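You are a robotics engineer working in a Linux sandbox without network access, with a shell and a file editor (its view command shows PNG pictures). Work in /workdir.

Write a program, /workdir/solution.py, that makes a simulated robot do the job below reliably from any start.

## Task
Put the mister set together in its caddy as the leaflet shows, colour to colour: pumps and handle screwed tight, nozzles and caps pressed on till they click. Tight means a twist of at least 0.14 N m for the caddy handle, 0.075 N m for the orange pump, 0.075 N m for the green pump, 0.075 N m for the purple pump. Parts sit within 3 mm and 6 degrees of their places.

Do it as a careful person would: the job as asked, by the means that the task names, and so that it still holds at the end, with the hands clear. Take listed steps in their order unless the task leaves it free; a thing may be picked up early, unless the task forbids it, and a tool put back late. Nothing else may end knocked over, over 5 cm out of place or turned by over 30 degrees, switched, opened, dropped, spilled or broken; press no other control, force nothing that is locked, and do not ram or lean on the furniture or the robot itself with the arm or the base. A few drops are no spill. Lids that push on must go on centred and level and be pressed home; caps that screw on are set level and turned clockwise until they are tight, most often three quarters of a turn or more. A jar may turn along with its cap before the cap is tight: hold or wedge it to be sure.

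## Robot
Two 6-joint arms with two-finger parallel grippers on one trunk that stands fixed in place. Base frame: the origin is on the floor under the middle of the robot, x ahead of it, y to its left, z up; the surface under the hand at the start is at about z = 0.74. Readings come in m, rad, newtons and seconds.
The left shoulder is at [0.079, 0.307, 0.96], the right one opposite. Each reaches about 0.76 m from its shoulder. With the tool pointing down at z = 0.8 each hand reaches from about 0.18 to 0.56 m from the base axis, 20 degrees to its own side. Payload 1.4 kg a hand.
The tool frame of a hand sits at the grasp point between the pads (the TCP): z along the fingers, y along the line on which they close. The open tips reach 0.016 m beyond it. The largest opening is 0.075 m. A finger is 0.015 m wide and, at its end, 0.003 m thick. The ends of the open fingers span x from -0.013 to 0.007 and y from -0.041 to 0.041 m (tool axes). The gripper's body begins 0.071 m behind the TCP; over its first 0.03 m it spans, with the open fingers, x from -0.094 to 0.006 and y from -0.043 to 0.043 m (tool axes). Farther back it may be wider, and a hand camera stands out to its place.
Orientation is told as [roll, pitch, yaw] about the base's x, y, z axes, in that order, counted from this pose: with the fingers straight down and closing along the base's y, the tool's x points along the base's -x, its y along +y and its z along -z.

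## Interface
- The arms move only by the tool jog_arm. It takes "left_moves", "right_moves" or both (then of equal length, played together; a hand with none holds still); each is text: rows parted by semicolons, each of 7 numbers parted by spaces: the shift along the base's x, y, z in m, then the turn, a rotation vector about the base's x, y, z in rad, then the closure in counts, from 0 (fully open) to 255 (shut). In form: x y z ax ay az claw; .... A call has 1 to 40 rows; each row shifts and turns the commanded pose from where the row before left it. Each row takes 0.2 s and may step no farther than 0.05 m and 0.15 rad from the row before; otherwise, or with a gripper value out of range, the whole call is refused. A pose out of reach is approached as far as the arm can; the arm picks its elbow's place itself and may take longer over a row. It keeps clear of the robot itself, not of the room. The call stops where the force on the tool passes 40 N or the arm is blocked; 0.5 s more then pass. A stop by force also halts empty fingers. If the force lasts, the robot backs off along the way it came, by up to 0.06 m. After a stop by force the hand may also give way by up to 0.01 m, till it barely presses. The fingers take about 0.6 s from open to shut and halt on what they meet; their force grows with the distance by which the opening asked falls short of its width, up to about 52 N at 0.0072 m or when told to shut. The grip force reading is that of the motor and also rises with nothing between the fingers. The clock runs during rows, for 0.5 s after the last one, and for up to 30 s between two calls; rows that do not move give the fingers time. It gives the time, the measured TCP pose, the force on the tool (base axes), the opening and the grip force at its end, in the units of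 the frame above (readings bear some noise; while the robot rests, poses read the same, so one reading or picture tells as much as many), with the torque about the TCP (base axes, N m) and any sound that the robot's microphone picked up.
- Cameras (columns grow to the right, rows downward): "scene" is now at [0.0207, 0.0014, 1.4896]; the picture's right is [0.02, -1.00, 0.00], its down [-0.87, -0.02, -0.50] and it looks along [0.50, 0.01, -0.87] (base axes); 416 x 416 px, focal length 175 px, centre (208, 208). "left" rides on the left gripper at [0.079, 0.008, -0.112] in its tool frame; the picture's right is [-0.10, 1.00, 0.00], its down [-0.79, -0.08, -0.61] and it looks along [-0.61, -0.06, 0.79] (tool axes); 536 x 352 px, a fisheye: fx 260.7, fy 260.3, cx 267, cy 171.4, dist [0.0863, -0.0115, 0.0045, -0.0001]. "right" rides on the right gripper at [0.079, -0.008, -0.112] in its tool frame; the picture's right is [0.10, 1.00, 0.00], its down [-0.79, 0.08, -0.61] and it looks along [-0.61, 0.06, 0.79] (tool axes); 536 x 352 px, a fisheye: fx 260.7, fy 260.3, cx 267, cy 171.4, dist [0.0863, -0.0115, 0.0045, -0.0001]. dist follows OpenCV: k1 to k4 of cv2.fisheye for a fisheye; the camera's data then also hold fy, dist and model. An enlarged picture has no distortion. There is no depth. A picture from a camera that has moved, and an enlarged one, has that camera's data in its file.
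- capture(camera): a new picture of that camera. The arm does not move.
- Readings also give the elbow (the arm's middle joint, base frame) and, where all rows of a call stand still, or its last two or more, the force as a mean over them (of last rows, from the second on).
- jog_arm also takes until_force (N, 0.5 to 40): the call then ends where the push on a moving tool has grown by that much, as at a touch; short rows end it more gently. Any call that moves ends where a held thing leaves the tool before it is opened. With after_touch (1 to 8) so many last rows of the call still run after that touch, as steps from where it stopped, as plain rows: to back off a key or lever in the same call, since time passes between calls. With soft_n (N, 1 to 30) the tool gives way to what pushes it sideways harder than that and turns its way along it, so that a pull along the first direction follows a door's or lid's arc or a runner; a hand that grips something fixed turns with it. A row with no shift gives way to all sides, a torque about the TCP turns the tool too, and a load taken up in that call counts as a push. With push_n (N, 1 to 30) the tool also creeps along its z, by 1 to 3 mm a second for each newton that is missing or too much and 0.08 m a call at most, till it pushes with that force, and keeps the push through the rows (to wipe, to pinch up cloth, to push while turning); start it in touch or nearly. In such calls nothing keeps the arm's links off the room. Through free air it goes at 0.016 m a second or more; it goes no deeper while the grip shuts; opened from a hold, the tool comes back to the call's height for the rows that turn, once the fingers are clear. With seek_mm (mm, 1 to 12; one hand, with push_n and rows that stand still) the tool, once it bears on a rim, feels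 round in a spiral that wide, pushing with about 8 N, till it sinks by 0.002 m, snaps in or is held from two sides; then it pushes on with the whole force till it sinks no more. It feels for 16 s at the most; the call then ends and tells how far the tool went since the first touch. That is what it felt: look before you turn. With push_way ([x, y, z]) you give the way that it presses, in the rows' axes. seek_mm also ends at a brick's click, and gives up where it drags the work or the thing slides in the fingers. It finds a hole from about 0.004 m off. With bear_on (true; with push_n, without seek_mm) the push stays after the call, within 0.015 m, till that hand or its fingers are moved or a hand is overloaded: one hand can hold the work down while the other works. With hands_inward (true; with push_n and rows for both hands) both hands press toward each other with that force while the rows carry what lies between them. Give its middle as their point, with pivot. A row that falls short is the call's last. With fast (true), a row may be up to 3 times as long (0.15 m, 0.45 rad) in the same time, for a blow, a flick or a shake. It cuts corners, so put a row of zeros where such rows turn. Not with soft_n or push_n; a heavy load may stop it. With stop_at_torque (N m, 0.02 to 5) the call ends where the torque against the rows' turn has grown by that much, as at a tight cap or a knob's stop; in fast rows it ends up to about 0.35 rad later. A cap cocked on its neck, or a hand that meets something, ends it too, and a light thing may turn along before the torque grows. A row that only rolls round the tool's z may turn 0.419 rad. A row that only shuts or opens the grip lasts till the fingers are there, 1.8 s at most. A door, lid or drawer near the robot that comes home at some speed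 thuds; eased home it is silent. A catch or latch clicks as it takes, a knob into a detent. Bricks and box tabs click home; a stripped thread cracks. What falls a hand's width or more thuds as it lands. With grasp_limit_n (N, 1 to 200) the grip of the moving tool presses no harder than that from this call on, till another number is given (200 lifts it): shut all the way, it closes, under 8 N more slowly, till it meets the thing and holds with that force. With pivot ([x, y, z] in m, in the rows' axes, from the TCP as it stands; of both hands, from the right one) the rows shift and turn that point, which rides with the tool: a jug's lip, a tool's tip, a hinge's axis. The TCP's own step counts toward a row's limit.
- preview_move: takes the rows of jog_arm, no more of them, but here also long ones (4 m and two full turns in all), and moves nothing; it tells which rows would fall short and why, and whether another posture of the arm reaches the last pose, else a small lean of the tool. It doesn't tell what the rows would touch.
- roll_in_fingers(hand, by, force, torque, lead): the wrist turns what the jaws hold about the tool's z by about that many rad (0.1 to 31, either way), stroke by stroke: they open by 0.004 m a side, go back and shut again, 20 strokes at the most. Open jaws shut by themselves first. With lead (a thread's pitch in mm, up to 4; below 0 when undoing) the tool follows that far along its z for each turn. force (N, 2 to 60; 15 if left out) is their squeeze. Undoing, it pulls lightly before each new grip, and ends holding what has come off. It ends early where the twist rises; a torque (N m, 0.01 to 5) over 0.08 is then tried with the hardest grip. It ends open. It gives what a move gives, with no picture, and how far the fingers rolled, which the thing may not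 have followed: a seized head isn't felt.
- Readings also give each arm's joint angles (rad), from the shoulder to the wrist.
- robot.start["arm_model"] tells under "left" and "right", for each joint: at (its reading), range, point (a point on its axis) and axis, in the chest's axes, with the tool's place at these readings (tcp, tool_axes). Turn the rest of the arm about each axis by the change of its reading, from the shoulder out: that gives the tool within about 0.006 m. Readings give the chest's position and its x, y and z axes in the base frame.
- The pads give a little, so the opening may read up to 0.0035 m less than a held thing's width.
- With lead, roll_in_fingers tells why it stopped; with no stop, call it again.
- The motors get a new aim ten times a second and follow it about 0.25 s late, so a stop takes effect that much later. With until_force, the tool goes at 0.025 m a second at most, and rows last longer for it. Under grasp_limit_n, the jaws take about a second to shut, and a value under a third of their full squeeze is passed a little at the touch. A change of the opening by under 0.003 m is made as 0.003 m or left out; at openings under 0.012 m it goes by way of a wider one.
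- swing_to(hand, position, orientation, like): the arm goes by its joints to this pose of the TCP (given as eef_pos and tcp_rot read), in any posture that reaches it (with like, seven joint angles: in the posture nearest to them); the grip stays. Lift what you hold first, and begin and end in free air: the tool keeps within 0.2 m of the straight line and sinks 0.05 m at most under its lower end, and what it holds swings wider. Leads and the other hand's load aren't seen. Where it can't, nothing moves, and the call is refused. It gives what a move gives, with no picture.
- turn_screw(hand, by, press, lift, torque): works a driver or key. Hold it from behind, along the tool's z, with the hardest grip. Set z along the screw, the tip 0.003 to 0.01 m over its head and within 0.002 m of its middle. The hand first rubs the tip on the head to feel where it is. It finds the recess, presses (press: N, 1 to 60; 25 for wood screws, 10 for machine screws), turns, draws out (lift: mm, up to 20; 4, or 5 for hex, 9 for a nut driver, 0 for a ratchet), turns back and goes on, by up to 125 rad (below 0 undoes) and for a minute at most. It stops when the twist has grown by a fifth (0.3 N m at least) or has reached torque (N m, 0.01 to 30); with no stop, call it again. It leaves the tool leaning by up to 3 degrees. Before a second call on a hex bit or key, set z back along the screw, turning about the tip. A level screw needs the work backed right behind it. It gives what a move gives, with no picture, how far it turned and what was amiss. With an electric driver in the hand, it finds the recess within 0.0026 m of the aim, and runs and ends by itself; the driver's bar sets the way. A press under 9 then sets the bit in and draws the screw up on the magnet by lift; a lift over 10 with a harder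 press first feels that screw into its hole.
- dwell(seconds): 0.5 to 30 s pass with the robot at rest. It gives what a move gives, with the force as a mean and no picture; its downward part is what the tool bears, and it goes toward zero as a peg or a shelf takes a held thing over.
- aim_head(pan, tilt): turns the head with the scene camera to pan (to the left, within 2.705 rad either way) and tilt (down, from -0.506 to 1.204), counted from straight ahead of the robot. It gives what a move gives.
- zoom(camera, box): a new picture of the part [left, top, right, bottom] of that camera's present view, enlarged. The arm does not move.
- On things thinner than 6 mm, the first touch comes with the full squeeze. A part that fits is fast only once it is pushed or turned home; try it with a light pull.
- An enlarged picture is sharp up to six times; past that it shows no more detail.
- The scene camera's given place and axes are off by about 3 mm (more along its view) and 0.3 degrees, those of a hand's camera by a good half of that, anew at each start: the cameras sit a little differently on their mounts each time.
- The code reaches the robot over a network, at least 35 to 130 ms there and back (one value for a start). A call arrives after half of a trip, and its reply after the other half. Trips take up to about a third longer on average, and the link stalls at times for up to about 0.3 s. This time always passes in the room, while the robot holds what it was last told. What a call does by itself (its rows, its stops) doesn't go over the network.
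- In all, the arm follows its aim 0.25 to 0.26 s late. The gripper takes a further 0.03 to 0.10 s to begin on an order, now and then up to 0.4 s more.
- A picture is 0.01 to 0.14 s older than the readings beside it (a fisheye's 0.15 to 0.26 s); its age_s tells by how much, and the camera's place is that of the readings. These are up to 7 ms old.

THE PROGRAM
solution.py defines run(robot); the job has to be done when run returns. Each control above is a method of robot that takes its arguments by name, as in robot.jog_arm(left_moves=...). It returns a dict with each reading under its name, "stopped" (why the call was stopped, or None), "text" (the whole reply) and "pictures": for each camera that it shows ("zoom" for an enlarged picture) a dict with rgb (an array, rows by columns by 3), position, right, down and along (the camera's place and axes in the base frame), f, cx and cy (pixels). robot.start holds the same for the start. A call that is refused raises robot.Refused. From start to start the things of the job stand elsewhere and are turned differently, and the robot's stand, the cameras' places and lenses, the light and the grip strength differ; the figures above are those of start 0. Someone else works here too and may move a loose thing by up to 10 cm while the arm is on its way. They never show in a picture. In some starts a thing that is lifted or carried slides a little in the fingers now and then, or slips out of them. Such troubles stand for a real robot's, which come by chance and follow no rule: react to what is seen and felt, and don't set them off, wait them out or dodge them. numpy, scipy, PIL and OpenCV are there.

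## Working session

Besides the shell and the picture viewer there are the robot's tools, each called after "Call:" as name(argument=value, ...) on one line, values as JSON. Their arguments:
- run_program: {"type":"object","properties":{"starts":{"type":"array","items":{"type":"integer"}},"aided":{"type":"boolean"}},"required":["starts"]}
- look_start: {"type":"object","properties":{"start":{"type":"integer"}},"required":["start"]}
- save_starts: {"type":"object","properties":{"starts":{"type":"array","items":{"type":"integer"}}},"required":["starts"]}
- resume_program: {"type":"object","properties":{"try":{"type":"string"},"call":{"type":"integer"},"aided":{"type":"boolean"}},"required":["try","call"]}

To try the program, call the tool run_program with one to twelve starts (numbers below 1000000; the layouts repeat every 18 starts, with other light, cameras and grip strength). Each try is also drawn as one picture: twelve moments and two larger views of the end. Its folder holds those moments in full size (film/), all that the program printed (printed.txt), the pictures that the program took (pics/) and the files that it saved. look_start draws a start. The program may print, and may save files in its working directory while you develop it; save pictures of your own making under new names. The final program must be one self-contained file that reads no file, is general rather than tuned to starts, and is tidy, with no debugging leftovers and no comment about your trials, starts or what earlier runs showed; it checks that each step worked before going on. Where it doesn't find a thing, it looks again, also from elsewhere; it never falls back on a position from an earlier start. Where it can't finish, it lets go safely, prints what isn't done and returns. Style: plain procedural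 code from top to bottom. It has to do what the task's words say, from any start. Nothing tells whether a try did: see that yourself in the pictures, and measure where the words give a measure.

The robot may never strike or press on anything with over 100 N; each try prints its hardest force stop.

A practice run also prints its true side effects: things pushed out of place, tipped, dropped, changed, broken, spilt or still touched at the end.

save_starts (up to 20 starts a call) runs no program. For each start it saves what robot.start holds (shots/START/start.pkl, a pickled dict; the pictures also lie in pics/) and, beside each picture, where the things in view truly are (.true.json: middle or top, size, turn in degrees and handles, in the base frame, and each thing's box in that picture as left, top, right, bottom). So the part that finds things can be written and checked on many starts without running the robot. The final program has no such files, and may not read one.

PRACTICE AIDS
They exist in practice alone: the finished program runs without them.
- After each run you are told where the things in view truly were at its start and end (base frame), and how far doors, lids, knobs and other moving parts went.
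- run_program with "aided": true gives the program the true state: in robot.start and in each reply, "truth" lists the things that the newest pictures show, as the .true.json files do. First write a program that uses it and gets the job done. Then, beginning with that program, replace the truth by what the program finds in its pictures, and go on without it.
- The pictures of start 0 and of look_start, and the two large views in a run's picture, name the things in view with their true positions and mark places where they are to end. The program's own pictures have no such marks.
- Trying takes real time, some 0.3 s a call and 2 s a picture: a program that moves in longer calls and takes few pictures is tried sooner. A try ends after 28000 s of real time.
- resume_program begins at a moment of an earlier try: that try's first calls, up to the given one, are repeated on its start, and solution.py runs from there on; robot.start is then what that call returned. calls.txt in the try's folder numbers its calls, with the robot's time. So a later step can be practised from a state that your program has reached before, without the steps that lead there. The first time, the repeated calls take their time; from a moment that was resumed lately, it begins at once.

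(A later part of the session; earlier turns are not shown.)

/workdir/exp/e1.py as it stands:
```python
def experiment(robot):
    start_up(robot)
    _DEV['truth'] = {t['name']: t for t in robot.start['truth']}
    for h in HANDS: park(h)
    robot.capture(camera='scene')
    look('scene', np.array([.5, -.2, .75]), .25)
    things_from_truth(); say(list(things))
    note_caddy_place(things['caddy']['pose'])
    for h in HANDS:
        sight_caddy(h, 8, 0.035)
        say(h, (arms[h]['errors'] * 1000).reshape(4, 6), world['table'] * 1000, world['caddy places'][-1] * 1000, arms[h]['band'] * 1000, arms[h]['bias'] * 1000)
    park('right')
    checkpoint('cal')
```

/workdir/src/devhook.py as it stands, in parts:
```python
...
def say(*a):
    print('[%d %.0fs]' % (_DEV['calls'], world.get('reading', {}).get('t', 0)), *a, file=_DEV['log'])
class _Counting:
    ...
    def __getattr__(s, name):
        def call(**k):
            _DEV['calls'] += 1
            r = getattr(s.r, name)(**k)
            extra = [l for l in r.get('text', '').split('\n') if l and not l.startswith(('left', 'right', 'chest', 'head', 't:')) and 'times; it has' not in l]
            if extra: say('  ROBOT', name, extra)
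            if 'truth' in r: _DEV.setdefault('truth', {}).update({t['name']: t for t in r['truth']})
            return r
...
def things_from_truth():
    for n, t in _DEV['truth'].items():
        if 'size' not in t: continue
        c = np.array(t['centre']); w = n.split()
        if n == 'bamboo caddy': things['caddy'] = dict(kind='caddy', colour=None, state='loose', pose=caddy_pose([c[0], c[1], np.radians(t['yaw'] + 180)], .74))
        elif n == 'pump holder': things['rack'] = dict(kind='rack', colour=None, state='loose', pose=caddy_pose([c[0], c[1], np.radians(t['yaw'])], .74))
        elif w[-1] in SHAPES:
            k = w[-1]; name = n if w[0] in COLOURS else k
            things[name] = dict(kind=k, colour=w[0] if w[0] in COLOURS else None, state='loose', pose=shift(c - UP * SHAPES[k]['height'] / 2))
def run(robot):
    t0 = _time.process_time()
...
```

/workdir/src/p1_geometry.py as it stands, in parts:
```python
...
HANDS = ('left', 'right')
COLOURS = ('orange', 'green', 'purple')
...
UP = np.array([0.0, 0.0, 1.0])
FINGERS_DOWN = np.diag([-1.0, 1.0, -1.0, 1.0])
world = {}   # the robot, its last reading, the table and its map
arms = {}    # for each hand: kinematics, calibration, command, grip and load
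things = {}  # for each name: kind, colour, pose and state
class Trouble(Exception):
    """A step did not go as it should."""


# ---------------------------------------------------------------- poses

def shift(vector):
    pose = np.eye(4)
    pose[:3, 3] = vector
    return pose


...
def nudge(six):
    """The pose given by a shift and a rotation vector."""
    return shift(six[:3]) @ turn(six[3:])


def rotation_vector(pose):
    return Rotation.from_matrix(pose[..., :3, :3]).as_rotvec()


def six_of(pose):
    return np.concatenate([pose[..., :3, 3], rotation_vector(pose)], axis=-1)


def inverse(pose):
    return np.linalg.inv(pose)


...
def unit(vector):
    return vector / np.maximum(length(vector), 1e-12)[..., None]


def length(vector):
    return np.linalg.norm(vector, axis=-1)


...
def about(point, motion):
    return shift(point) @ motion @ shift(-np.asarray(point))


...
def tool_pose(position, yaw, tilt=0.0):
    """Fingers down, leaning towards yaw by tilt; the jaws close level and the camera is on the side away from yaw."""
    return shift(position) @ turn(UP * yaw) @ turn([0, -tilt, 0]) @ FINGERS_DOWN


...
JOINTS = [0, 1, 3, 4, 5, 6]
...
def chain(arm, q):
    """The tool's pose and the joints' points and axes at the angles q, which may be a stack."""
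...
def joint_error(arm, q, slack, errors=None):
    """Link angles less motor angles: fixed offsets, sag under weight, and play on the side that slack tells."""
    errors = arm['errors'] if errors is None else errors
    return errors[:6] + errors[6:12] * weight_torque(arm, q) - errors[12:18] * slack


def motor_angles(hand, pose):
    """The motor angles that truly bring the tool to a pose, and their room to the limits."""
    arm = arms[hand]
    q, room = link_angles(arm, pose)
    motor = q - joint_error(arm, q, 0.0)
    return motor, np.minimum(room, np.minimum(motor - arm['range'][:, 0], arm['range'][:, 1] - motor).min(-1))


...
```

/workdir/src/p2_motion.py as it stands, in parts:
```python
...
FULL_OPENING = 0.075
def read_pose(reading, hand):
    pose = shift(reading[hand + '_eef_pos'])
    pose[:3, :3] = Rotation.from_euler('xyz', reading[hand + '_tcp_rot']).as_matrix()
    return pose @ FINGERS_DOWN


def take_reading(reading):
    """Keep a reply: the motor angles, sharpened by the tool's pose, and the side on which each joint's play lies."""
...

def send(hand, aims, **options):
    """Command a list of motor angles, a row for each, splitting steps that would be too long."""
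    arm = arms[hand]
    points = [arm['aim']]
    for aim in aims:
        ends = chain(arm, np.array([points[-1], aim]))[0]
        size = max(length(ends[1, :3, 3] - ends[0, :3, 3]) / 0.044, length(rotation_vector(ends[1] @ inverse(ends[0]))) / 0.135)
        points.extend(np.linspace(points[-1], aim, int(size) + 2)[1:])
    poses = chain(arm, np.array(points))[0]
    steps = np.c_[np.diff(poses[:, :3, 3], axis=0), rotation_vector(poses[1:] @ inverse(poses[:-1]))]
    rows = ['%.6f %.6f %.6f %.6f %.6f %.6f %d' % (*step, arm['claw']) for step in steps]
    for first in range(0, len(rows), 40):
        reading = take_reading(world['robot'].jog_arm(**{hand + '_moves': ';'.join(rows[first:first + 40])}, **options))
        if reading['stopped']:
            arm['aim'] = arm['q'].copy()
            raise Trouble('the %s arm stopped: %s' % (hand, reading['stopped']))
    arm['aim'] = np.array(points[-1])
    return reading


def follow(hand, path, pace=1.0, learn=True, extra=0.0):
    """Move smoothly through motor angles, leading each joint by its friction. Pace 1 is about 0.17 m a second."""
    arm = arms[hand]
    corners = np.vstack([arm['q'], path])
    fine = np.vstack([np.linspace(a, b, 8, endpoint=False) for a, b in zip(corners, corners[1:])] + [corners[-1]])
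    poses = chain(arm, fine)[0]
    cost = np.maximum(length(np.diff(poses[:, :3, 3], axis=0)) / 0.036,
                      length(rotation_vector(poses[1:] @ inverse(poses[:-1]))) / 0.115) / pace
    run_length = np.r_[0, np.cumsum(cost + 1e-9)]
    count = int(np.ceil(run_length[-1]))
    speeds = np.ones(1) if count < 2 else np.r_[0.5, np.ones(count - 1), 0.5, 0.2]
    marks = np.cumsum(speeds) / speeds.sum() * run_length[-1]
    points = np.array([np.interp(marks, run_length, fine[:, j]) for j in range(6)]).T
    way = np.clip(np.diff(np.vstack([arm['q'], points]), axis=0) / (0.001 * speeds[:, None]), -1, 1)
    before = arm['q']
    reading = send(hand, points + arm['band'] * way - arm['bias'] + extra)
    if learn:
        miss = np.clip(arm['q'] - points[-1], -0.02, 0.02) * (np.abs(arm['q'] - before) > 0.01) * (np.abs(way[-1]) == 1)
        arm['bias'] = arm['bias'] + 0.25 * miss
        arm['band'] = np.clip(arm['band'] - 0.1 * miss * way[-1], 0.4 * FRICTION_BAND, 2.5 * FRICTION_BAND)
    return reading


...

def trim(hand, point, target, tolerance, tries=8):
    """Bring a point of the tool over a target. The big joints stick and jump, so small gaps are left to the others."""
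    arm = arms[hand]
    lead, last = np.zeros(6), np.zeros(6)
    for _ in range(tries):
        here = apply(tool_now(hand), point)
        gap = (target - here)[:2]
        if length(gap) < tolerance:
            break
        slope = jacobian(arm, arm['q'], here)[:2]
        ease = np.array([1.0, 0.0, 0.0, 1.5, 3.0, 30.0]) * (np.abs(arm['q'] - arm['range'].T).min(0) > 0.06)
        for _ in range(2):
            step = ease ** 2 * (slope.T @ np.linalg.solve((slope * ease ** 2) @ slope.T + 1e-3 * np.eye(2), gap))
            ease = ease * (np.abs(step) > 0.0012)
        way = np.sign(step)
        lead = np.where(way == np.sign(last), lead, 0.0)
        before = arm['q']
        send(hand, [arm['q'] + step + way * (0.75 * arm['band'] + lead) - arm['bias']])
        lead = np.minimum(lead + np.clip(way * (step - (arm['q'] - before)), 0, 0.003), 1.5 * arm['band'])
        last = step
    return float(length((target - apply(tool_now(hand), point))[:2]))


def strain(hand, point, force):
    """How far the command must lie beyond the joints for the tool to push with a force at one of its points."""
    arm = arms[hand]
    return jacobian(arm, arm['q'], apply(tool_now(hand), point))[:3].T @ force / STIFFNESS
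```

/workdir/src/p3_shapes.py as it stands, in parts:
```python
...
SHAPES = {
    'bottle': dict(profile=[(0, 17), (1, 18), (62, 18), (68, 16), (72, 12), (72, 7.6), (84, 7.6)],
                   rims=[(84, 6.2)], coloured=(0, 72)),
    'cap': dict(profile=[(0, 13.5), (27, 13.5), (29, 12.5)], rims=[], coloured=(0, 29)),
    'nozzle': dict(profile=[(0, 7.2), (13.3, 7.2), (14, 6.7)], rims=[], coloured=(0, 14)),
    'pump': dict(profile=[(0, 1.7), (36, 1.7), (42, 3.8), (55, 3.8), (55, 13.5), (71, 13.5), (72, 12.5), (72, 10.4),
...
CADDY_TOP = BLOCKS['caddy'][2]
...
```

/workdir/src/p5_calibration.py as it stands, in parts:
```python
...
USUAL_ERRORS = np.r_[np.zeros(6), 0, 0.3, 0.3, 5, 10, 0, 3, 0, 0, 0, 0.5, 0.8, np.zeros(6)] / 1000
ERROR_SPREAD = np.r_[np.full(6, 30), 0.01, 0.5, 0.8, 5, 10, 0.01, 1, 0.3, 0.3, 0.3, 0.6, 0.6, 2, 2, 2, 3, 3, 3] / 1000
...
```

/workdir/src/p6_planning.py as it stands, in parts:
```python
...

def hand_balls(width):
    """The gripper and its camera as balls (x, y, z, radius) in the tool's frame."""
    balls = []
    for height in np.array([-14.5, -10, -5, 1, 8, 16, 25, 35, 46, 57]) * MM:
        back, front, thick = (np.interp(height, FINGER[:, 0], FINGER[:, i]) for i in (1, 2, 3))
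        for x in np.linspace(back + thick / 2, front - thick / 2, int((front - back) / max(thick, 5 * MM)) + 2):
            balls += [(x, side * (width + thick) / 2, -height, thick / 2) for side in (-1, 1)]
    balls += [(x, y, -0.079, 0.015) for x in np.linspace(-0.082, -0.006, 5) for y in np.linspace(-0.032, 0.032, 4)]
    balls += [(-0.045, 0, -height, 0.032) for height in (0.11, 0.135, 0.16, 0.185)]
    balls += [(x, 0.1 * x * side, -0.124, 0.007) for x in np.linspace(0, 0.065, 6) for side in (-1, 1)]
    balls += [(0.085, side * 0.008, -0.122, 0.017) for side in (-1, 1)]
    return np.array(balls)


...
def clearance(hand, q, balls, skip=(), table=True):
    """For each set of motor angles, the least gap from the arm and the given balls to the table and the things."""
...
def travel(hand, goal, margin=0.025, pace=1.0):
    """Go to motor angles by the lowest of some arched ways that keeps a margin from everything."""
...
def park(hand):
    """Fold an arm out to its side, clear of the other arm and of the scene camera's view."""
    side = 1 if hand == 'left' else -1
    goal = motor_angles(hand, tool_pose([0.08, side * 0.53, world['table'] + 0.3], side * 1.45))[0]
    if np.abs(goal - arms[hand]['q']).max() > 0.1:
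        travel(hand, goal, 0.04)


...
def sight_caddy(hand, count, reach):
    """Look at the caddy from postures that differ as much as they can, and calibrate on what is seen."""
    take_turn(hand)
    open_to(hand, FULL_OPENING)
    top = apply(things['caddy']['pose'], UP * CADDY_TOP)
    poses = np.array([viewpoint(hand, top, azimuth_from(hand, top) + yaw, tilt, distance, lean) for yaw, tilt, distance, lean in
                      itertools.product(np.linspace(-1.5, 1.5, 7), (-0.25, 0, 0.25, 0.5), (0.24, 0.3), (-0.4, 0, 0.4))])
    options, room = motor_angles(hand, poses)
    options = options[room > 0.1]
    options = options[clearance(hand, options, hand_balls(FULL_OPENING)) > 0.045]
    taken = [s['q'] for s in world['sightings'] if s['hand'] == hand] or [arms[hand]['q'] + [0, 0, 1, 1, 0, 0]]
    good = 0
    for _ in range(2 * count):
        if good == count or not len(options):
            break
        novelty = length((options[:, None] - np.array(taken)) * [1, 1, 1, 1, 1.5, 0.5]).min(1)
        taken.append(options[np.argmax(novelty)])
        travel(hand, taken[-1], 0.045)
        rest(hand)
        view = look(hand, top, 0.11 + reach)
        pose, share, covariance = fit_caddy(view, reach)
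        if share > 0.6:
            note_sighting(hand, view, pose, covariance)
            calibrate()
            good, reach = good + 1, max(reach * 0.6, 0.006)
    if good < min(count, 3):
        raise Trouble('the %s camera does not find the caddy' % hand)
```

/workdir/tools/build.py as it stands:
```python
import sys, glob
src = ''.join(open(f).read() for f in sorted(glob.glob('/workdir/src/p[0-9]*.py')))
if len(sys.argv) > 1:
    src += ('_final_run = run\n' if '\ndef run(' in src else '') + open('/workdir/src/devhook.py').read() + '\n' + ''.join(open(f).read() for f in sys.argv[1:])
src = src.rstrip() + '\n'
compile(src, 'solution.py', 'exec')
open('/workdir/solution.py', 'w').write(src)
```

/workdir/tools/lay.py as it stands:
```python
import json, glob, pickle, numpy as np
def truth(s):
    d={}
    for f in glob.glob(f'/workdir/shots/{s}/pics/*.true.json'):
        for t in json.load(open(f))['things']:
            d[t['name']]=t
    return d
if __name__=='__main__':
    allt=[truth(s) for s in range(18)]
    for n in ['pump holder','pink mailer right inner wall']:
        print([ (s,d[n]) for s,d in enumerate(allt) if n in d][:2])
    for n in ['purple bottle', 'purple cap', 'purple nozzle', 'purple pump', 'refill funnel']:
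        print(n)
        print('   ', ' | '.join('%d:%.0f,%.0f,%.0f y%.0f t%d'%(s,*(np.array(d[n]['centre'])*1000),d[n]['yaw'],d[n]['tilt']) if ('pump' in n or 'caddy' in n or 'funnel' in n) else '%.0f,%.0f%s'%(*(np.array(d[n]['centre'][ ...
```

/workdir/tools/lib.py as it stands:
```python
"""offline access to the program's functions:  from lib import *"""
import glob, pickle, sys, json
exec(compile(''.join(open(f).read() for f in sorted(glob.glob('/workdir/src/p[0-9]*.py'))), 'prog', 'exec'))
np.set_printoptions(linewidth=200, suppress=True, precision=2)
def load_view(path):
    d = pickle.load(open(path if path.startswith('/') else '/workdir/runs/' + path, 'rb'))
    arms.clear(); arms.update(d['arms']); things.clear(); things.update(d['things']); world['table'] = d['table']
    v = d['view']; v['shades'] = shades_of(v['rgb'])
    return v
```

View /workdir/tmp/m.png

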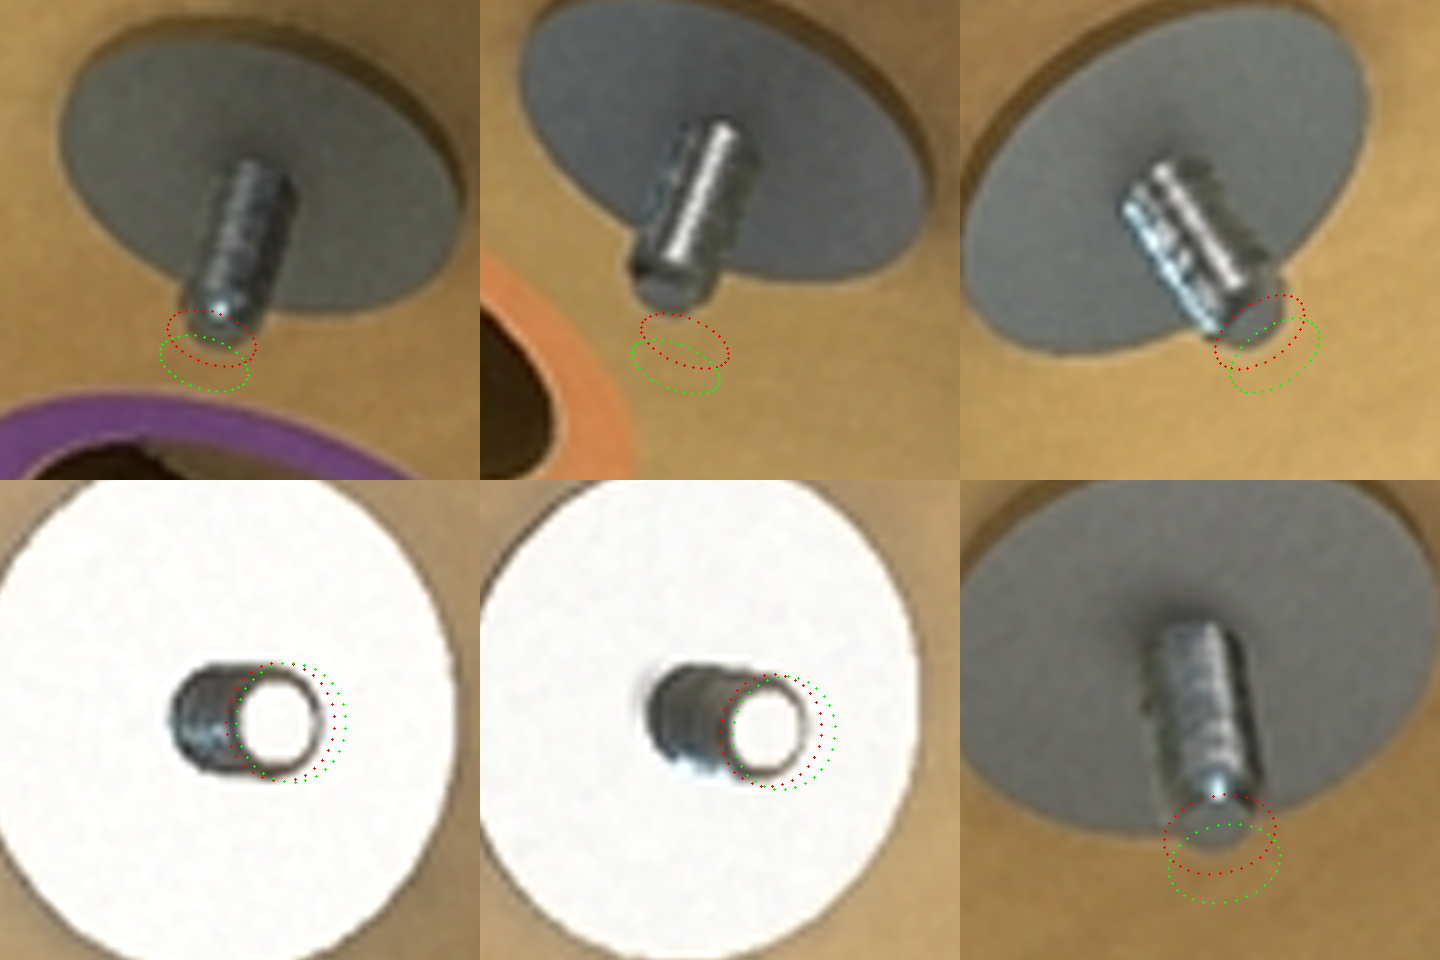

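```bash
cd /workdir && python3 - <<'E'
p='/workdir/src/p2_motion.py'; s=open(p).read()
a=s.index("def send("); b=s.index("def follow(")
s=s[:a]+'''def relax(hand):
    """Set the command to where the arm is, after a move that ended early."""
    arm = arms[hand]
    arm['aim'] = np.clip(arm['q'], arm['range'][:, 0] + 0.02, arm['range'][:, 1] - 0.02)
    pose = chain(arm, arm['aim'])[0]
    angles = Rotation.from_matrix((pose @ FINGERS_DOWN)[:3, :3]).as_euler('xyz')
    take_reading(world['robot'].swing_to(hand=hand, position=pose[:3, 3].tolist(), orientation=angles.tolist(),
                                         like=np.insert(arm['aim'], 2, 0.0).tolist()))


def send(hand, aims, **options):
    """Command a list of motor angles, a row for each, splitting steps that would be too long."""
    arm = arms[hand]
    points = [arm['aim']]
    for aim in np.clip(aims, arm['range'][:, 0] + 0.012, arm['range'][:, 1] - 0.012):
        ends = chain(arm, np.array([points[-1], aim]))[0]
        size = max(length(ends[1, :3, 3] - ends[0, :3, 3]) / 0.044, length(rotation_vector(ends[1] @ inverse(ends[0]))) / 0.135,
                   np.abs(aim - points[-1]).max() / 0.2)
        points.extend(np.linspace(points[-1], aim, int(size) + 2)[1:])
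    poses = chain(arm, np.array(points))[0]
    steps = np.c_[np.diff(poses[:, :3, 3], axis=0), rotation_vector(poses[1:] @ inverse(poses[:-1]))]
    rows = ['%.6f %.6f %.6f %.6f %.6f %.6f %d' % (*step, arm['claw']) for step in steps]
    for first in range(0, len(rows), 40):
        reading = take_reading(world['robot'].jog_arm(**{hand + '_moves': ';'.join(rows[first:first + 40])}, **options))
        if reading['stopped'] or hand + ' hand out of reach' in reading['text']:
            relax(hand)
            raise Stopped('the %s arm stopped: %s' % (hand, reading['stopped'] or 'out of reach'))
    arm['aim'] = np.array(points[-1])
    return reading


'''+s[b:]
a=s.index("def trim("); b=s.index("def strain(")
s=s[:a]+s[b:]
open(p,'w').write(s)
p='/workdir/src/p1_geometry.py'; s=open(p).read()
s=s.replace('''    """A step did not go as it should."""
''','''    """A step did not go as it should."""


class Stopped(Trouble):
    """The robot ended a move early."""
''')
open(p,'w').write(s)
p='/workdir/src/p6_planning.py'; s=open(p).read()
s=s.replace('''    side = 1 if hand == 'left' else -1
    goal = motor_angles(hand, tool_pose([0.08, side * 0.53, world['table'] + 0.3], side * 1.45))[0]
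    if np.abs(goal - arms[hand]['q']).max() > 0.1:
        travel(hand, goal, 0.04)
''','''    if np.abs(PARKED - arms[hand]['q']).max() > 0.1:
        travel(hand, PARKED, 0.04)
''')
s=s.replace("def hand_balls(","PARKED = np.array([-1.4, 0.0, 1.6, 1.42, np.pi / 2, 0.0])\n\n\ndef hand_balls(")
s=s.replace('''    options = options[room > 0.1]
    options = options[clearance(hand, options, hand_balls(FULL_OPENING)) > 0.045]
    taken = [s['q'] for s in world['sightings'] if s['hand'] == hand] or [arms[hand]['q'] + [0, 0, 1, 1, 0, 0]]
''','''    usable = (room > 0.1) & (clearance(hand, options, hand_balls(FULL_OPENING)) > 0.045)
    options, steepness = options[usable], unit((poses[usable] @ arms[hand]['mount'])[:, :3, 3] - top)[:, 2]
    taken = [np.zeros(6)] + [s['q'] for s in world['sightings'] if s['hand'] == hand]
''')
s=s.replace("taken.append(options[np.argmax(novelty)])","taken.append(options[np.argmax(novelty * steepness ** (100 * reach))])").replace("share > 0.6","share > 0.7")
open(p,'w').write(s)
p='/workdir/src/devhook.py'; s=open(p).read()
s=s.replace("""if l and not l.startswith(('left', 'right', 'chest', 'head', 't:')) and""","""if l and not l.startswith(('left_', 'right_', 'chest', 'head', 't:', 'taken')) and 'joints allow' not in l and""")
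s=s.replace("""            things[name] = dict(kind=k, colour=w[0] if w[0] in COLOURS else None, state='loose', pose=shift(c - UP * SHAPES[k]['height'] / 2))""",
"""            things[name] = dict(kind=k, colour=w[0] if w[0] in COLOURS else None, state='loose', pose=shift(c - UP * SHAPES[k]['height'] / 2))
            if k == 'pump': say(t)""")
open(p,'w').write(s)
E
python3 tools/build.py exp/e1.py
```

```text
(no output)
```

Call:
run_program(starts=[10], aided=true)

```text
start 10: the program ran to its end; ended at 126 s after 56 calls; force stops 0; side effects: none; picture: runs/009_start10/film.png
truly, at the start (base frame, m): bamboo caddy middle [0.365, 0.088, 0.76], turned -10.0 degrees; orange bottle middle [0.363, 0.342, 0.782], turned 91.0 degrees; green bottle middle [0.617, 0.442, 0.782], turned 103.0 degrees; purple bottle middle [0.471, 0.243, 0.782], turned 89.0 degrees; refill funnel middle [0.54, -0.201, 0.813], turned -164.0 degrees; caddy handle middle [0.445, 0.435, 0.812], turned -143.0 degrees; orange nozzle middle [0.366, -0.101, 0.747], turned 45.0 degrees; orange cap middle [0.375, 0.229, 0.754], turned -110.0 degrees; green pump middle [0.609, -0.166, 0.753], turned -94.0 degrees; green nozzle middle [0.417, -0.212, 0.747], turned -128.0 degrees; green cap middle [0.584, 0.079, 0.754], turned 42.0 degrees; purple pump middle [0.576, -0.084, 0.752], turned 38.0 degrees; purple nozzle middle [0.289, -0.281, 0.747], turned 38.0 degrees; purple cap middle [0.57, 0.287, 0.754], turned 40.0 degrees; pump holder middle [0.533, -0.176, 0.775], turned -74.0 degrees; soap box middle [0.415, 0.585, 0.748], turned -84.0 degrees
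truly, at the end (base frame, m): bamboo caddy middle [0.365, 0.088, 0.76], turned -10.0 degrees; orange bottle middle [0.363, 0.342, 0.782], turned 91.0 degrees; green bottle middle [0.617, 0.442, 0.782], turned 103.0 degrees; purple bottle middle [0.471, 0.243, 0.782], turned 89.0 degrees; refill funnel middle [0.54, -0.201, 0.813], turned -164.0 degrees; caddy handle middle [0.445, 0.435, 0.812], turned -143.0 degrees; orange nozzle middle [0.366, -0.101, 0.747], turned 45.0 degrees; orange cap middle [0.375, 0.229, 0.754], turned -110.0 degrees; green pump middle [0.609, -0.166, 0.753], turned -94.0 degrees; green nozzle middle [0.417, -0.212, 0.747], turned -128.0 degrees; green cap middle [0.584, 0.079, 0.754], turned 42.0 degrees; purple pump middle [0.576, -0.084, 0.752], turned 38.0 degrees; purple nozzle middle [0.289, -0.281, 0.747], turned 38.0 degrees; soap box middle [0.415, 0.585, 0.748], turned -84.0 degrees; pink mailer right front ear middle [0.319, 0.785, 0.741], turned to -0.0 degrees (shut 90.0, open 0.0); pink mailer right inner wall middle [0.405, 0.706, 0.741], turned to 0.0 degrees (shut 90.0, open 0.0)
truly, parts that move: pink mailer right front ear turns from 90 (shut) to 0 (open) degrees: -0 at the start, -0 to -0 on the way, -0 at the end; pink mailer right inner wall turns from 90 (shut) to 0 (open) degrees: 0 at the start, 0 to 0 on the way, 0 at the end
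```

```bash
cd /workdir && cut -c1-260 runs/009_start10/dev.txt; python3 -c "
import json;d=json.load(open('shots/10/pics/'+sorted(__import__('os').listdir('shots/10/pics'))[-1])) if 0 else None
import sys; sys.path.insert(0,'tools')
from lay import truth
print(truth(10)['bamboo caddy']); print(truth(10)['green pump'])"
```

```text
[4 8s] {'name': 'green pump', 'centre': [0.609, -0.166, 0.753], 'size': [0.027, 0.027, 0.087], 'yaw': -94.0, 'tilt': 90, 'foot_top_z': [0.735, 0.772]}
[4 8s] {'name': 'purple pump', 'centre': [0.576, -0.084, 0.752], 'size': [0.027, 0.027, 0.087], 'yaw': 38.0, 'tilt': 87, 'foot_top_z': [0.733, 0.772]}
[4 8s] ['caddy', 'orange bottle', 'green bottle', 'purple bottle', 'funnel', 'handle', 'orange nozzle', 'orange cap', 'green pump', 'green nozzle', 'green cap', 'purple pump', 'purple nozzle', 'purple cap', 'rack']
[8 17s]   fit v2 left ['caddy'] share 0.86 n 210 d [-4.14  7.91  5.47] [ 0.17  1.07 -2.28] sd [0.14 0.13 0.35]
[11 25s]   fit v3 left ['caddy'] share 0.81 n 223 d [ 5.15 -2.99 -2.42] [-0.9   1.23  0.37] sd [0.17 0.13 0.4 ]
[14 28s]   fit v4 left ['caddy'] share 0.84 n 238 d [ 1.3   0.8  -1.78] [ 0.35 -0.54 -0.06] sd [0.12 0.13 0.3 ]
[17 36s]   fit v5 left ['caddy'] share 0.89 n 265 d [-1.11 -1.72 -1.08] [0.27 0.09 0.34] sd [0.11 0.3  0.37]
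[20 43s]   fit v6 left ['caddy'] share 0.81 n 269 d [-0.27 -1.6   1.4 ] [-0.19 -0.53  0.26] sd [0.27 0.23 0.31]
[23 51s]   fit v7 left ['caddy'] share 0.85 n 266 d [1.17 0.85 0.42] [ 0.49 -0.22 -0.05] sd [0.18 0.4  0.4 ]
[26 59s]   fit v8 left ['caddy'] share 0.79 n 280 d [-1.21  0.43  0.95] [ 0.47 -0.31 -0.16] sd [0.22 0.4  0.45]
[29 63s]   fit v9 left ['caddy'] share 0.85 n 273 d [-0.86  1.45 -0.08] [ 0.58 -0.11 -0.16] sd [0.24 0.1  0.39]
[29 63s] left [[  0.   -11.21   0.66  22.95 -22.07  31.94]
 [  0.     0.91   0.85  12.3    1.37   0.  ]
 [  2.57   0.05  -0.2    0.46   0.11   0.77]
 [  0.05  -0.31   2.42  -1.53   0.55   0.01]] 743.1076478147652 [ 356.38   82.74 2961.77] [ 3.43 11.27  9.57  5.67  6.57  6.88] [0.73 0.33 0.65 0.01 0.1  1.7 ]
[34 77s]   fit v10 right ['caddy'] share 0.85 n 206 d [ -2.69   5.18 -14.74] [ 1.22 -3.15 -0.41] sd [0.2  0.16 0.66]
[37 84s]   fit v11 right ['caddy'] share 0.83 n 229 d [-0.79 -6.49 -1.41] [ 0.92 -1.09 -0.05] sd [0.14 0.2  0.47]
[40 88s]   fit v12 right ['caddy'] share 0.77 n 244 d [ 0.38  2.04 -0.16] [-0.29 -0.27  0.09] sd [0.13 0.12 0.35]
[43 95s]   fit v13 right ['caddy'] share 0.86 n 247 d [-0.17  0.28 -0.61] [-0.31 -0.03  0.05] sd [0.12 0.19 0.39]
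[46 99s]   fit v14 right ['caddy'] share 0.83 n 265 d [ 1.09  0.53 -0.33] [-0.22  0.06  0.1 ] sd [0.25 0.17 0.33]
[49 107s]   fit v15 right ['caddy'] share 0.86 n 269 d [-1.06 -0.14 -0.18] [-0.4  -0.42 -0.09] sd [0.44 0.11 0.33]
[52 113s]   fit v16 right ['caddy'] share 0.86 n 265 d [ 0.52  0.3  -0.78] [-0.07 -0.23  0.1 ] sd [0.11 0.27 0.43]
[55 117s]   fit v17 right ['caddy'] share 0.87 n 269 d [-0.27  0.5  -0.99] [-0.11  0.02  0.05] sd [0.29 0.37 0.43]
[55 117s] right [[ 27.13 -12.57   9.96 -34.08  40.41 -18.7 ]
 [  0.     0.41   0.16   6.87   5.13  -0.  ]
 [  2.62   0.01  -0.13   0.41   0.55   0.97]
 [ -1.48   1.54  -3.47  -0.12  -0.84  -0.36]] 741.7158981187068 [ 363.62   92.03 2996.2 ] [ 3.91 13.39 10.2   7.12  6.16  8.15] [ 0.28 -0.19  4.69 -2.02 -0.59 -1.8 ]
[56 126s] CHECKPOINT cal call 56
[56 126s] END cpu 5
[56 126s] CHECKPOINT end call 56
{'name': 'bamboo caddy', 'centre': [0.365, 0.088, 0.76], 'size': [0.152, 0.152, 0.041], 'yaw': -10.0, 'tilt': 0, 'foot_top_z': [0.74, 0.781], 'box': [20, 96, 112, 185]}
{'name': 'green pump', 'centre': [0.609, -0.166, 0.753], 'size': [0.027, 0.027, 0.087], 'yaw': -94.0, 'tilt': 90, 'foot_top_z': [0.735, 0.772], 'box': [35, 215, 51, 234]}
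```

```bash
cd /workdir && cat > tmp/c3.py <<'E'
import sys; sys.path.insert(0,'/workdir/tools')
from lib import *
d=pickle.load(open('runs/009_start10/cp_end.pkl','rb')); world.update(d['world']); arms.update(d['arms']); things.update(d['things'])
r=world['reading']
for h in HANDS:
    q=np.array(r[h+'_joint angles'])[JOINTS]; print(h,six_of(inverse(read_pose(r,h))@chain(arms[h],q)[0])*1000)
S=world['sightings']
def solve(extra, spread=ERROR_SPREAD, show=False, loo=None, wt=True):
    out=[]
    for h in HANDS:
        own=[s for s in S if s['hand']==h]; a=arms[h]; seen={k:np.array([s[k] for s in own]) for k in own[0]}
        base=a['point'][0]
        def gaps(x):
            e=USUAL_ERRORS+x[:24]*spread
            B=about(base,nudge(x[24:30]*extra))
            top=things['caddy']['pose']@shift(UP*CADDY_TOP)@nudge(x[30:36]*[.02,.02,.01,1e-5,1e-5,.2])
            tools=B@chain(a,seen['q']+joint_error(a,seen['q'],seen['slack'],e))[0]
            return six_of(inverse(top)@tools@a['mount']@nudge(e[18:])@seen['seen'])
        def f(x,m): return np.r_[x,(np.einsum('nij,nj->ni',seen['weight'],gaps(x))*m[:,None]).ravel()]
        s=least_squares(f,np.zeros(36),args=(np.ones(len(own)),)); g=gaps(s.x)*1000
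        L=np.array([gaps(least_squares(f,s.x,args=(np.arange(len(own))!=i,)).x)[i] for i in range(len(own))])*1000
        print(h,'cost %.1f'%(2*s.cost),'rms',np.sqrt((g**2).mean(0)),'loo',np.sqrt((L**2).mean(0)))
        if show: print(g); print(((USUAL_ERRORS+s.x[:24]*spread)*1000).reshape(4,6), s.x[24:30]*extra*1000, s.x[30:]*[20,20,10,0,0,200])
solve(np.zeros(6),show=True)
solve(np.array([0,0,0,.02,.02,0]),show=False)
sp=ERROR_SPREAD.copy(); sp[6:12]*=5; solve(np.zeros(6),sp)
sp=ERROR_SPREAD.copy(); sp[12:18]*=5; solve(np.zeros(6),sp)
sp=ERROR_SPREAD.copy(); sp[18:]*=5; solve(np.zeros(6),sp)
sp=ERROR_SPREAD.copy(); sp[6:]*=5; solve(np.array([0,0,0,.02,.02,0]),sp,True)
E
python3 tmp/c3.py
```

```text
left [-0.09 -0.07  0.31 -0.8   0.58  0.11]
right [-0.01  0.08 -0.1  -0.11  0.39  0.14]
left cost 83.1 rms [0.36 0.33 0.42 7.22 3.98 1.94] loo [0.91 0.89 0.67 8.82 4.34 2.64]
[[-0.22  0.46  0.21  8.47 -4.63 -1.79]
 [ 0.24 -0.22 -0.11  3.52  1.31 -0.7 ]
 [ 0.66  0.09 -0.47 10.27 -6.18 -1.98]
 [-0.15 -0.49 -0.45  6.67  0.07  2.82]
 [ 0.58  0.43  0.57  4.4  -5.64  2.51]
 [ 0.04  0.21  0.01  6.79  0.24  1.19]
 [-0.27  0.14  0.79  7.23 -5.53 -1.78]
 [-0.26  0.37  0.03  8.07 -1.73 -1.89]]
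[[ -7.92 -12.42   0.96  23.11 -22.08  31.66]
 [  0.     0.99   0.85  12.43   2.23   0.  ]
 [  2.52   0.07  -0.23   0.52   0.03   0.74]
 [  0.07  -0.29   2.39  -1.66   0.49  -0.03]] [ 0. -0. -0.  0.  0. -0.] [  4.55   7.6    1.53   0.    -0.   -26.82]
right cost 44.8 rms [0.31 0.21 0.37 2.53 5.27 1.43] loo [0.67 0.49 0.57 2.81 5.94 1.46]
[[ 0.28 -0.24  0.69  1.66 -9.1  -0.54]
 [ 0.3   0.39  0.41  2.12 -4.16  0.2 ]
 [ 0.32  0.15  0.14 -2.88 -6.46  1.5 ]
 [-0.2  -0.18  0.1   0.38 -3.54  0.83]
 [ 0.16 -0.12 -0.15 -5.18 -3.95  0.79]
 [-0.57 -0.06  0.09 -0.01 -5.64 -3.22]
 [ 0.24 -0.17 -0.43 -1.72 -4.45  1.25]
 [-0.17  0.2  -0.42 -2.41 -0.76  0.77]]
[[  9.86  -8.09  10.35 -36.86  40.3  -20.89]
 [  0.     0.25   0.25   6.2    5.65  -0.  ]
 [  2.58   0.02  -0.09   0.38   0.53   0.97]
 [ -1.48   1.32  -3.36  -0.37  -0.59  -0.19]] [ 0. -0. -0.  0. -0. -0.] [ -7.52   4.05  -1.53  -0.    -0.   -15.06]
left cost 35.2 rms [0.27 0.26 0.27 1.21 1.95 1.45] loo [0.73 0.74 0.52 2.32 2.58 2.07]
right cost 20.1 rms [0.29 0.15 0.32 1.77 1.13 0.86] loo [0.55 0.28 0.42 2.05 1.35 1.05]
left cost 75.5 rms [0.35 0.34 0.44 7.15 4.86 1.85] loo [0.9  0.88 0.76 9.28 5.21 2.45]
right cost 44.4 rms [0.31 0.21 0.36 2.64 5.23 1.45] loo [0.72 0.52 0.61 3.15 6.12 1.38]
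left cost 72.1 rms [0.29 0.31 0.52 6.66 3.61 2.02] loo [0.88 1.2  1.02 8.26 4.18 3.33]
right cost 38.5 rms [0.27 0.23 0.4  2.8  4.59 1.24] loo [0.66 0.52 0.65 3.55 5.23 1.75]
left cost 80.8 rms [0.36 0.32 0.42 7.31 3.75 1.9 ] loo [0.96 0.88 0.68 9.24 4.22 2.63]
right cost 40.3 rms [0.29 0.21 0.38 2.4  5.21 1.52] loo [0.66 0.52 0.59 2.41 6.02 1.57]
left cost 20.0 rms [0.21 0.22 0.26 1.47 1.45 1.37] loo [0.73 0.84 0.55 2.61 2.87 2.25]
[[-0.1  -0.09 -0.07 -0.12  0.26 -1.02]
 [-0.09 -0.26  0.02 -1.87  0.7   1.16]
 [ 0.26  0.2  -0.43  0.77 -2.68 -1.67]
 [ 0.03 -0.29 -0.15  0.68  1.09  2.13]
 [ 0.42  0.26  0.33  0.73 -1.81  0.3 ]
 [-0.29  0.    0.45 -2.09  1.9   1.79]
 [-0.1  -0.23 -0.01  0.26  0.49 -0.37]
 [-0.06  0.24  0.05  2.77  0.87 -1.34]]
[[ -7.47 -11.52   9.3   26.37 -25.54  31.58]
 [ -0.     1.65  -0.75  19.84  27.64  -0.  ]
 [  1.77   0.95   0.28   0.38  -0.76   0.37]
 [ -0.65  -0.71   3.05  -1.92   4.82  -6.01]] [  0.     0.     0.     3.69 -15.87  -0.  ] [  5.42   6.74   2.4    0.    -0.   -21.37]
right cost 13.1 rms [0.27 0.13 0.27 1.84 1.27 0.8 ] loo [0.56 0.3  0.35 2.39 1.61 1.18]
[[ 0.33  0.02  0.4   1.04 -0.8  -0.84]
 [ 0.06  0.24  0.58  4.79 -3.1   0.79]
 [ 0.29 -0.01  0.18 -1.01 -1.28  0.75]
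 [-0.16 -0.03 -0.12  1.2   0.66  0.75]
 [-0.01 -0.06 -0.09 -0.37  0.6  -0.38]
 [-0.54  0.18 -0.18 -0.67  0.34 -1.51]
 [ 0.16 -0.21 -0.16  0.15  0.43 -0.05]
 [-0.21  0.04 -0.01  0.19 -0.12  0.42]]
[[ 10.49  -4.62   3.58 -32.24  38.33  -9.82]
 [  0.     0.62   0.73   7.9   10.79  -0.  ]
 [  2.63   0.15  -0.28   0.69   0.8    1.5 ]
 [ -1.88   1.63  -3.57  -0.13   0.18  -2.3 ]] [ -0.    -0.    -0.     2.   -12.57  -0.  ] [ -7.74   4.53   0.78   0.    -0.   -22.09]
```

```bash
cd /workdir && sed -i 's/sight_caddy(h, 8, 0.035)/sight_caddy(h, 12, 0.035)/' exp/e1.py && sed -i '/if k == .pump.: say(t)/d' src/devhook.py && python3 tools/build.py exp/e1.py
```

```text
(no output)
```

Call:
run_program(starts=[0,13,17], aided=true)

```text
start 0: the program ran to its end; ended at 159 s after 80 calls; force stops 0; side effects: none; picture: runs/010_start0/film.png
truly, at the start (base frame, m): bamboo caddy middle [0.485, -0.008, 0.76], turned -175.0 degrees; orange bottle middle [0.542, 0.135, 0.782], turned 167.0 degrees; green bottle middle [0.446, 0.251, 0.782], turned 158.0 degrees; purple bottle middle [0.431, 0.403, 0.782], turned -9.0 degrees; refill funnel middle [0.461, -0.332, 0.813], turned -158.0 degrees; caddy handle middle [0.313, 0.251, 0.812], turned -164.0 degrees; orange pump middle [0.52, -0.453, 0.753], turned -14.0 degrees; orange nozzle middle [0.391, -0.151, 0.747], turned -151.0 degrees; orange cap middle [0.365, 0.131, 0.754], turned -11.0 degrees; green pump middle [0.373, -0.296, 0.752], turned -130.0 degrees; green nozzle middle [0.346, 0.044, 0.747], turned 33.0 degrees; green cap middle [0.353, 0.189, 0.754], turned -174.0 degrees; purple pump middle [0.563, -0.38, 0.753], turned -179.0 degrees; purple nozzle middle [0.534, -0.159,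 0.747], turned 21.0 degrees; purple cap middle [0.288, 0.333, 0.754], turned 92.0 degrees; soap box middle [0.415, 0.485, 0.748], turned -84.0 degrees
truly, at the end (base frame, m): bamboo caddy middle [0.485, -0.008, 0.76], turned -175.0 degrees; orange bottle middle [0.542, 0.135, 0.782], turned 167.0 degrees; green bottle middle [0.446, 0.251, 0.782], turned 158.0 degrees; purple bottle middle [0.431, 0.403, 0.782], turned -9.0 degrees; refill funnel middle [0.461, -0.332, 0.813], turned -158.0 degrees; caddy handle middle [0.313, 0.251, 0.812], turned -164.0 degrees; orange pump middle [0.52, -0.453, 0.753], turned -14.0 degrees; orange nozzle middle [0.391, -0.151, 0.747], turned -151.0 degrees; orange cap middle [0.365, 0.131, 0.754], turned -11.0 degrees; green pump middle [0.373, -0.296, 0.752], turned -130.0 degrees; green nozzle middle [0.346, 0.044, 0.747], turned 33.0 degrees; green cap middle [0.353, 0.189, 0.754], turned -174.0 degrees; purple pump middle [0.563, -0.38, 0.753], turned -179.0 degrees; purple nozzle middle [0.534, -0.159, 0.747], turned 21.0 degrees; purple cap middle [0.288, 0.333, 0.754], turned 92.0 degrees; pink mailer right front ear middle [0.319, 0.685, 0.741], turned to -0.0 degrees (shut 90.0, open 0.0)
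truly, parts that move: pink mailer right front ear turns from 90 (shut) to 0 (open) degrees: -0 at the start, -0 to -0 on the way, -0 at the end

start 13: the program ran to its end; ended at 164 s after 83 calls; force stops 0; side effects: none; picture: runs/010_start13/film.png
truly, at the start (base frame, m): bamboo caddy middle [0.421, 0.117, 0.76], turned -164.0 degrees; orange bottle middle [0.454, 0.347, 0.782], turned -114.0 degrees; green bottle middle [0.531, 0.493, 0.782], turned -153.0 degrees; purple bottle middle [0.433, 0.456, 0.782], turned 15.0 degrees; refill funnel middle [0.543, -0.146, 0.813], turned 166.0 degrees; caddy handle middle [0.354, 0.487, 0.812], turned 162.0 degrees; orange pump middle [0.603, -0.214, 0.753], turned 173.0 degrees; orange nozzle middle [0.414, -0.232, 0.747], turned 110.0 degrees; orange cap middle [0.357, 0.248, 0.754], turned 165.0 degrees; green pump middle [0.383, -0.205, 0.753], turned 143.0 degrees; green cap middle [0.376, 0.337, 0.754], turned 10.0 degrees; purple pump middle [0.441, -0.157, 0.752], turned -154.0 degrees; purple nozzle middle [0.448, -0.075, 0.747], turned 82.0 degrees; purple cap middle [0.534, 0.295, 0.754], turned 44.0 degrees; soap box middle [0.415, 0.635, 0.748], turned -84.0 degrees; long blue tile middle [0.471, -0.642, 0.744], turned -94.0 degrees
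truly, at the end (base frame, m): bamboo caddy middle [0.421, 0.117, 0.76], turned -164.0 degrees; orange bottle middle [0.454, 0.347, 0.782], turned -114.0 degrees; green bottle middle [0.531, 0.493, 0.782], turned -153.0 degrees; purple bottle middle [0.433, 0.456, 0.782], turned 15.0 degrees; refill funnel middle [0.543, -0.146, 0.813], turned 166.0 degrees; caddy handle middle [0.354, 0.487, 0.812], turned 162.0 degrees; orange pump middle [0.603, -0.214, 0.753], turned 173.0 degrees; orange nozzle middle [0.414, -0.232, 0.747], turned 110.0 degrees; orange cap middle [0.357, 0.248, 0.754], turned 165.0 degrees; green pump middle [0.383, -0.205, 0.753], turned 143.0 degrees; green nozzle middle [0.53, -0.289, 0.747], turned 9.0 degrees; green cap middle [0.376, 0.337, 0.754], turned 10.0 degrees; purple pump middle [0.441, -0.157, 0.752], turned -154.0 degrees; purple nozzle middle [0.448, -0.075, 0.747], turned 82.0 degrees; purple cap middle [0.534, 0.295, 0.754], turned 44.0 degrees; soap box middle [0.415, 0.635, 0.748], turned -84.0 degrees

start 17: the program ran to its end; ended at 163 s after 80 calls; force stops 0; side effects: none; picture: runs/010_start17/film.png
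truly, at the start (base frame, m): bamboo caddy middle [0.34, 0.116, 0.76], turned -165.0 degrees; orange bottle middle [0.679, 0.471, 0.782], turned 142.0 degrees; green bottle middle [0.328, 0.515, 0.782], turned 76.0 degrees; purple bottle middle [0.51, 0.39, 0.782], turned 3.0 degrees; refill funnel middle [0.522, -0.079, 0.813], turned 172.0 degrees; caddy handle middle [0.388, 0.422, 0.812], turned 168.0 degrees; orange pump middle [0.436, 0.035, 0.753], turned 153.0 degrees; orange nozzle middle [0.379, -0.017, 0.747], turned 43.0 degrees; orange cap middle [0.542, 0.153, 0.754], turned -152.0 degrees; green cap middle [0.471, 0.248, 0.754], turned -45.0 degrees; purple pump middle [0.444, -0.167, 0.753], turned -123.0 degrees; purple nozzle middle [0.486, 0.186, 0.747], turned 1.0 degrees; purple cap middle [0.518, 0.528, 0.754], turned 62.0 degrees; pump holder middle [0.525, -0.053, 0.775], turned -98.0 degrees
truly, at the end (base frame, m): bamboo caddy middle [0.34, 0.116, 0.76], turned -165.0 degrees; orange bottle middle [0.679, 0.471, 0.782], turned 142.0 degrees; green bottle middle [0.328, 0.515, 0.782], turned 76.0 degrees; purple bottle middle [0.51, 0.39, 0.782], turned 3.0 degrees; refill funnel middle [0.522, -0.079, 0.813], turned 172.0 degrees; caddy handle middle [0.388, 0.422, 0.812], turned 168.0 degrees; orange pump middle [0.436, 0.035, 0.753], turned 153.0 degrees; orange nozzle middle [0.379, -0.017, 0.747], turned 43.0 degrees; orange cap middle [0.542, 0.153, 0.754], turned -152.0 degrees; green cap middle [0.471, 0.248, 0.754], turned -45.0 degrees; purple pump middle [0.444, -0.167, 0.753], turned -123.0 degrees; purple nozzle middle [0.486, 0.186, 0.747], turned 1.0 degrees; purple cap middle [0.518, 0.528, 0.754], turned 62.0 degrees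; soap box middle [0.415, 0.685, 0.748], turned -84.0 degrees
```

```bash
cd /workdir; ls runs; for r in runs/01[012]*; do grep -c "share 0.[789]" $r/dev.txt; grep -v "fit v" $r/dev.txt | tail -n 12 | cut -c1-200; done
```

```text
002_start0
003_start0
004_start0
005_start0
006_start0
007_start10
008_start10
009_start10
010_start0
010_start13
010_start17
24
[4 7s] ['caddy', 'orange bottle', 'green bottle', 'purple bottle', 'funnel', 'handle', 'orange pump', 'orange nozzle', 'orange cap', 'green pump', 'green nozzle', 'green cap', 'purple pump', 'purple n
[41 75s] left [[  0.02  10.4    1.43 -27.32 -39.34  24.65]
 [ -0.    -0.02   0.27   3.94   3.51   0.  ]
 [  2.57   0.19  -0.08   0.18   0.65   0.83]
 [ -1.74  -2.57  -0.41  -1.31   0.18   0.41]] 736.3927565566711 [486.36 -20.16  64.74] [ 4.61 11.59  7.28  5.25  7.12  5.5 ] [-1.01  2.18 -1.87  0.98 -2.41 -0.61]
[79 152s] right [[-14.7   -2.11   8.18 -26.04 -13.28 -34.61]
 [  0.     0.21   0.17   3.66   4.95   0.  ]
 [  2.22   0.13   0.22   0.16   0.32   0.91]
 [  0.44  -2.19  -1.02   0.09  -0.52  -0.96]] 738.0261361218998 [492.19 -11.56  85.49] [ 4.6  11.01  6.81  6.19  8.71  7.63] [ 0.3   2.65 -1.23  0.73 -0.03  1.08]
[80 158s] CHECKPOINT cal call 80
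[80 158s] END cpu 7
[80 158s] CHECKPOINT end call 80
24
[4 7s] ['caddy', 'orange bottle', 'green bottle', 'purple bottle', 'funnel', 'handle', 'orange pump', 'orange nozzle', 'orange cap', 'green pump', 'green cap', 'purple pump', 'purple nozzle', 'purple 
[44 81s] left [[  0.03 -20.52  15.66 -14.31  42.28 -12.14]
 [ -0.     0.97   0.76   7.3   -2.44  -0.  ]
 [  2.44   0.26  -0.23   0.33   0.3    0.86]
 [ -2.88  -0.63  -2.38  -1.14   0.64   1.63]] 740.8807525012684 [420.8  123.44 281.78] [ 4.78 12.23  9.69  6.47  7.32  7.51] [-0.68 -1.93  2.08  1.11 -0.9  -0.01]
[82 156s] right [[ 12.82   4.39  -8.41 -35.34 -12.87 -32.18]
 [ -0.     0.29   0.47   6.07   8.42  -0.  ]
 [  2.59   0.16  -0.24   0.16   0.93   0.76]
 [ -1.07   0.27   2.08   1.63  -2.04  -1.64]] 740.1522189375077 [422.55 124.9  297.59] [ 3.63 12.39  6.93  6.49  7.94  6.87] [ 0.77 -0.63  5.97 -2.02 -0.01  1.38]
[83 164s] CHECKPOINT cal call 83
[83 164s] END cpu 7
[83 164s] CHECKPOINT end call 83
24
[4 8s] ['caddy', 'orange bottle', 'green bottle', 'purple bottle', 'funnel', 'handle', 'orange pump', 'orange nozzle', 'orange cap', 'green cap', 'purple pump', 'purple nozzle', 'purple cap', 'rack', 
[41 74s] left [[-0.07 -7.06  2.41 16.3  31.41 60.72]
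 [-0.    0.45  0.39 10.3   0.63 -0.  ]
 [ 2.65 -0.05  0.04  0.15  0.87  0.91]
 [-2.   -0.51 -0.77  2.79  0.04 -0.05]] 742.0430897346333 [335.55 117.14 275.23] [ 4.2  10.15 10.13  6.83  8.59  6.34] [ 0.93 -2.54  3.05  1.58  0.99  0.87]
[79 156s] right [[-10.38   6.09  12.62   1.55 -24.61 -74.08]
 [ -0.     0.03  -0.38   6.16   7.94  -0.  ]
 [  2.41   0.27   0.57   0.17   0.6    1.11]
 [ -0.3    1.74  -0.26  -0.11  -2.01  -2.41]] 740.7159913909396 [335.76 116.51 278.9 ] [ 3.56 12.86 10.43  7.54  6.79  7.62] [ 0.18 -0.11  3.57 -0.78 -1.06 -1.12]
[80 163s] CHECKPOINT cal call 80
[80 163s] END cpu 7
[80 163s] CHECKPOINT end call 80
```

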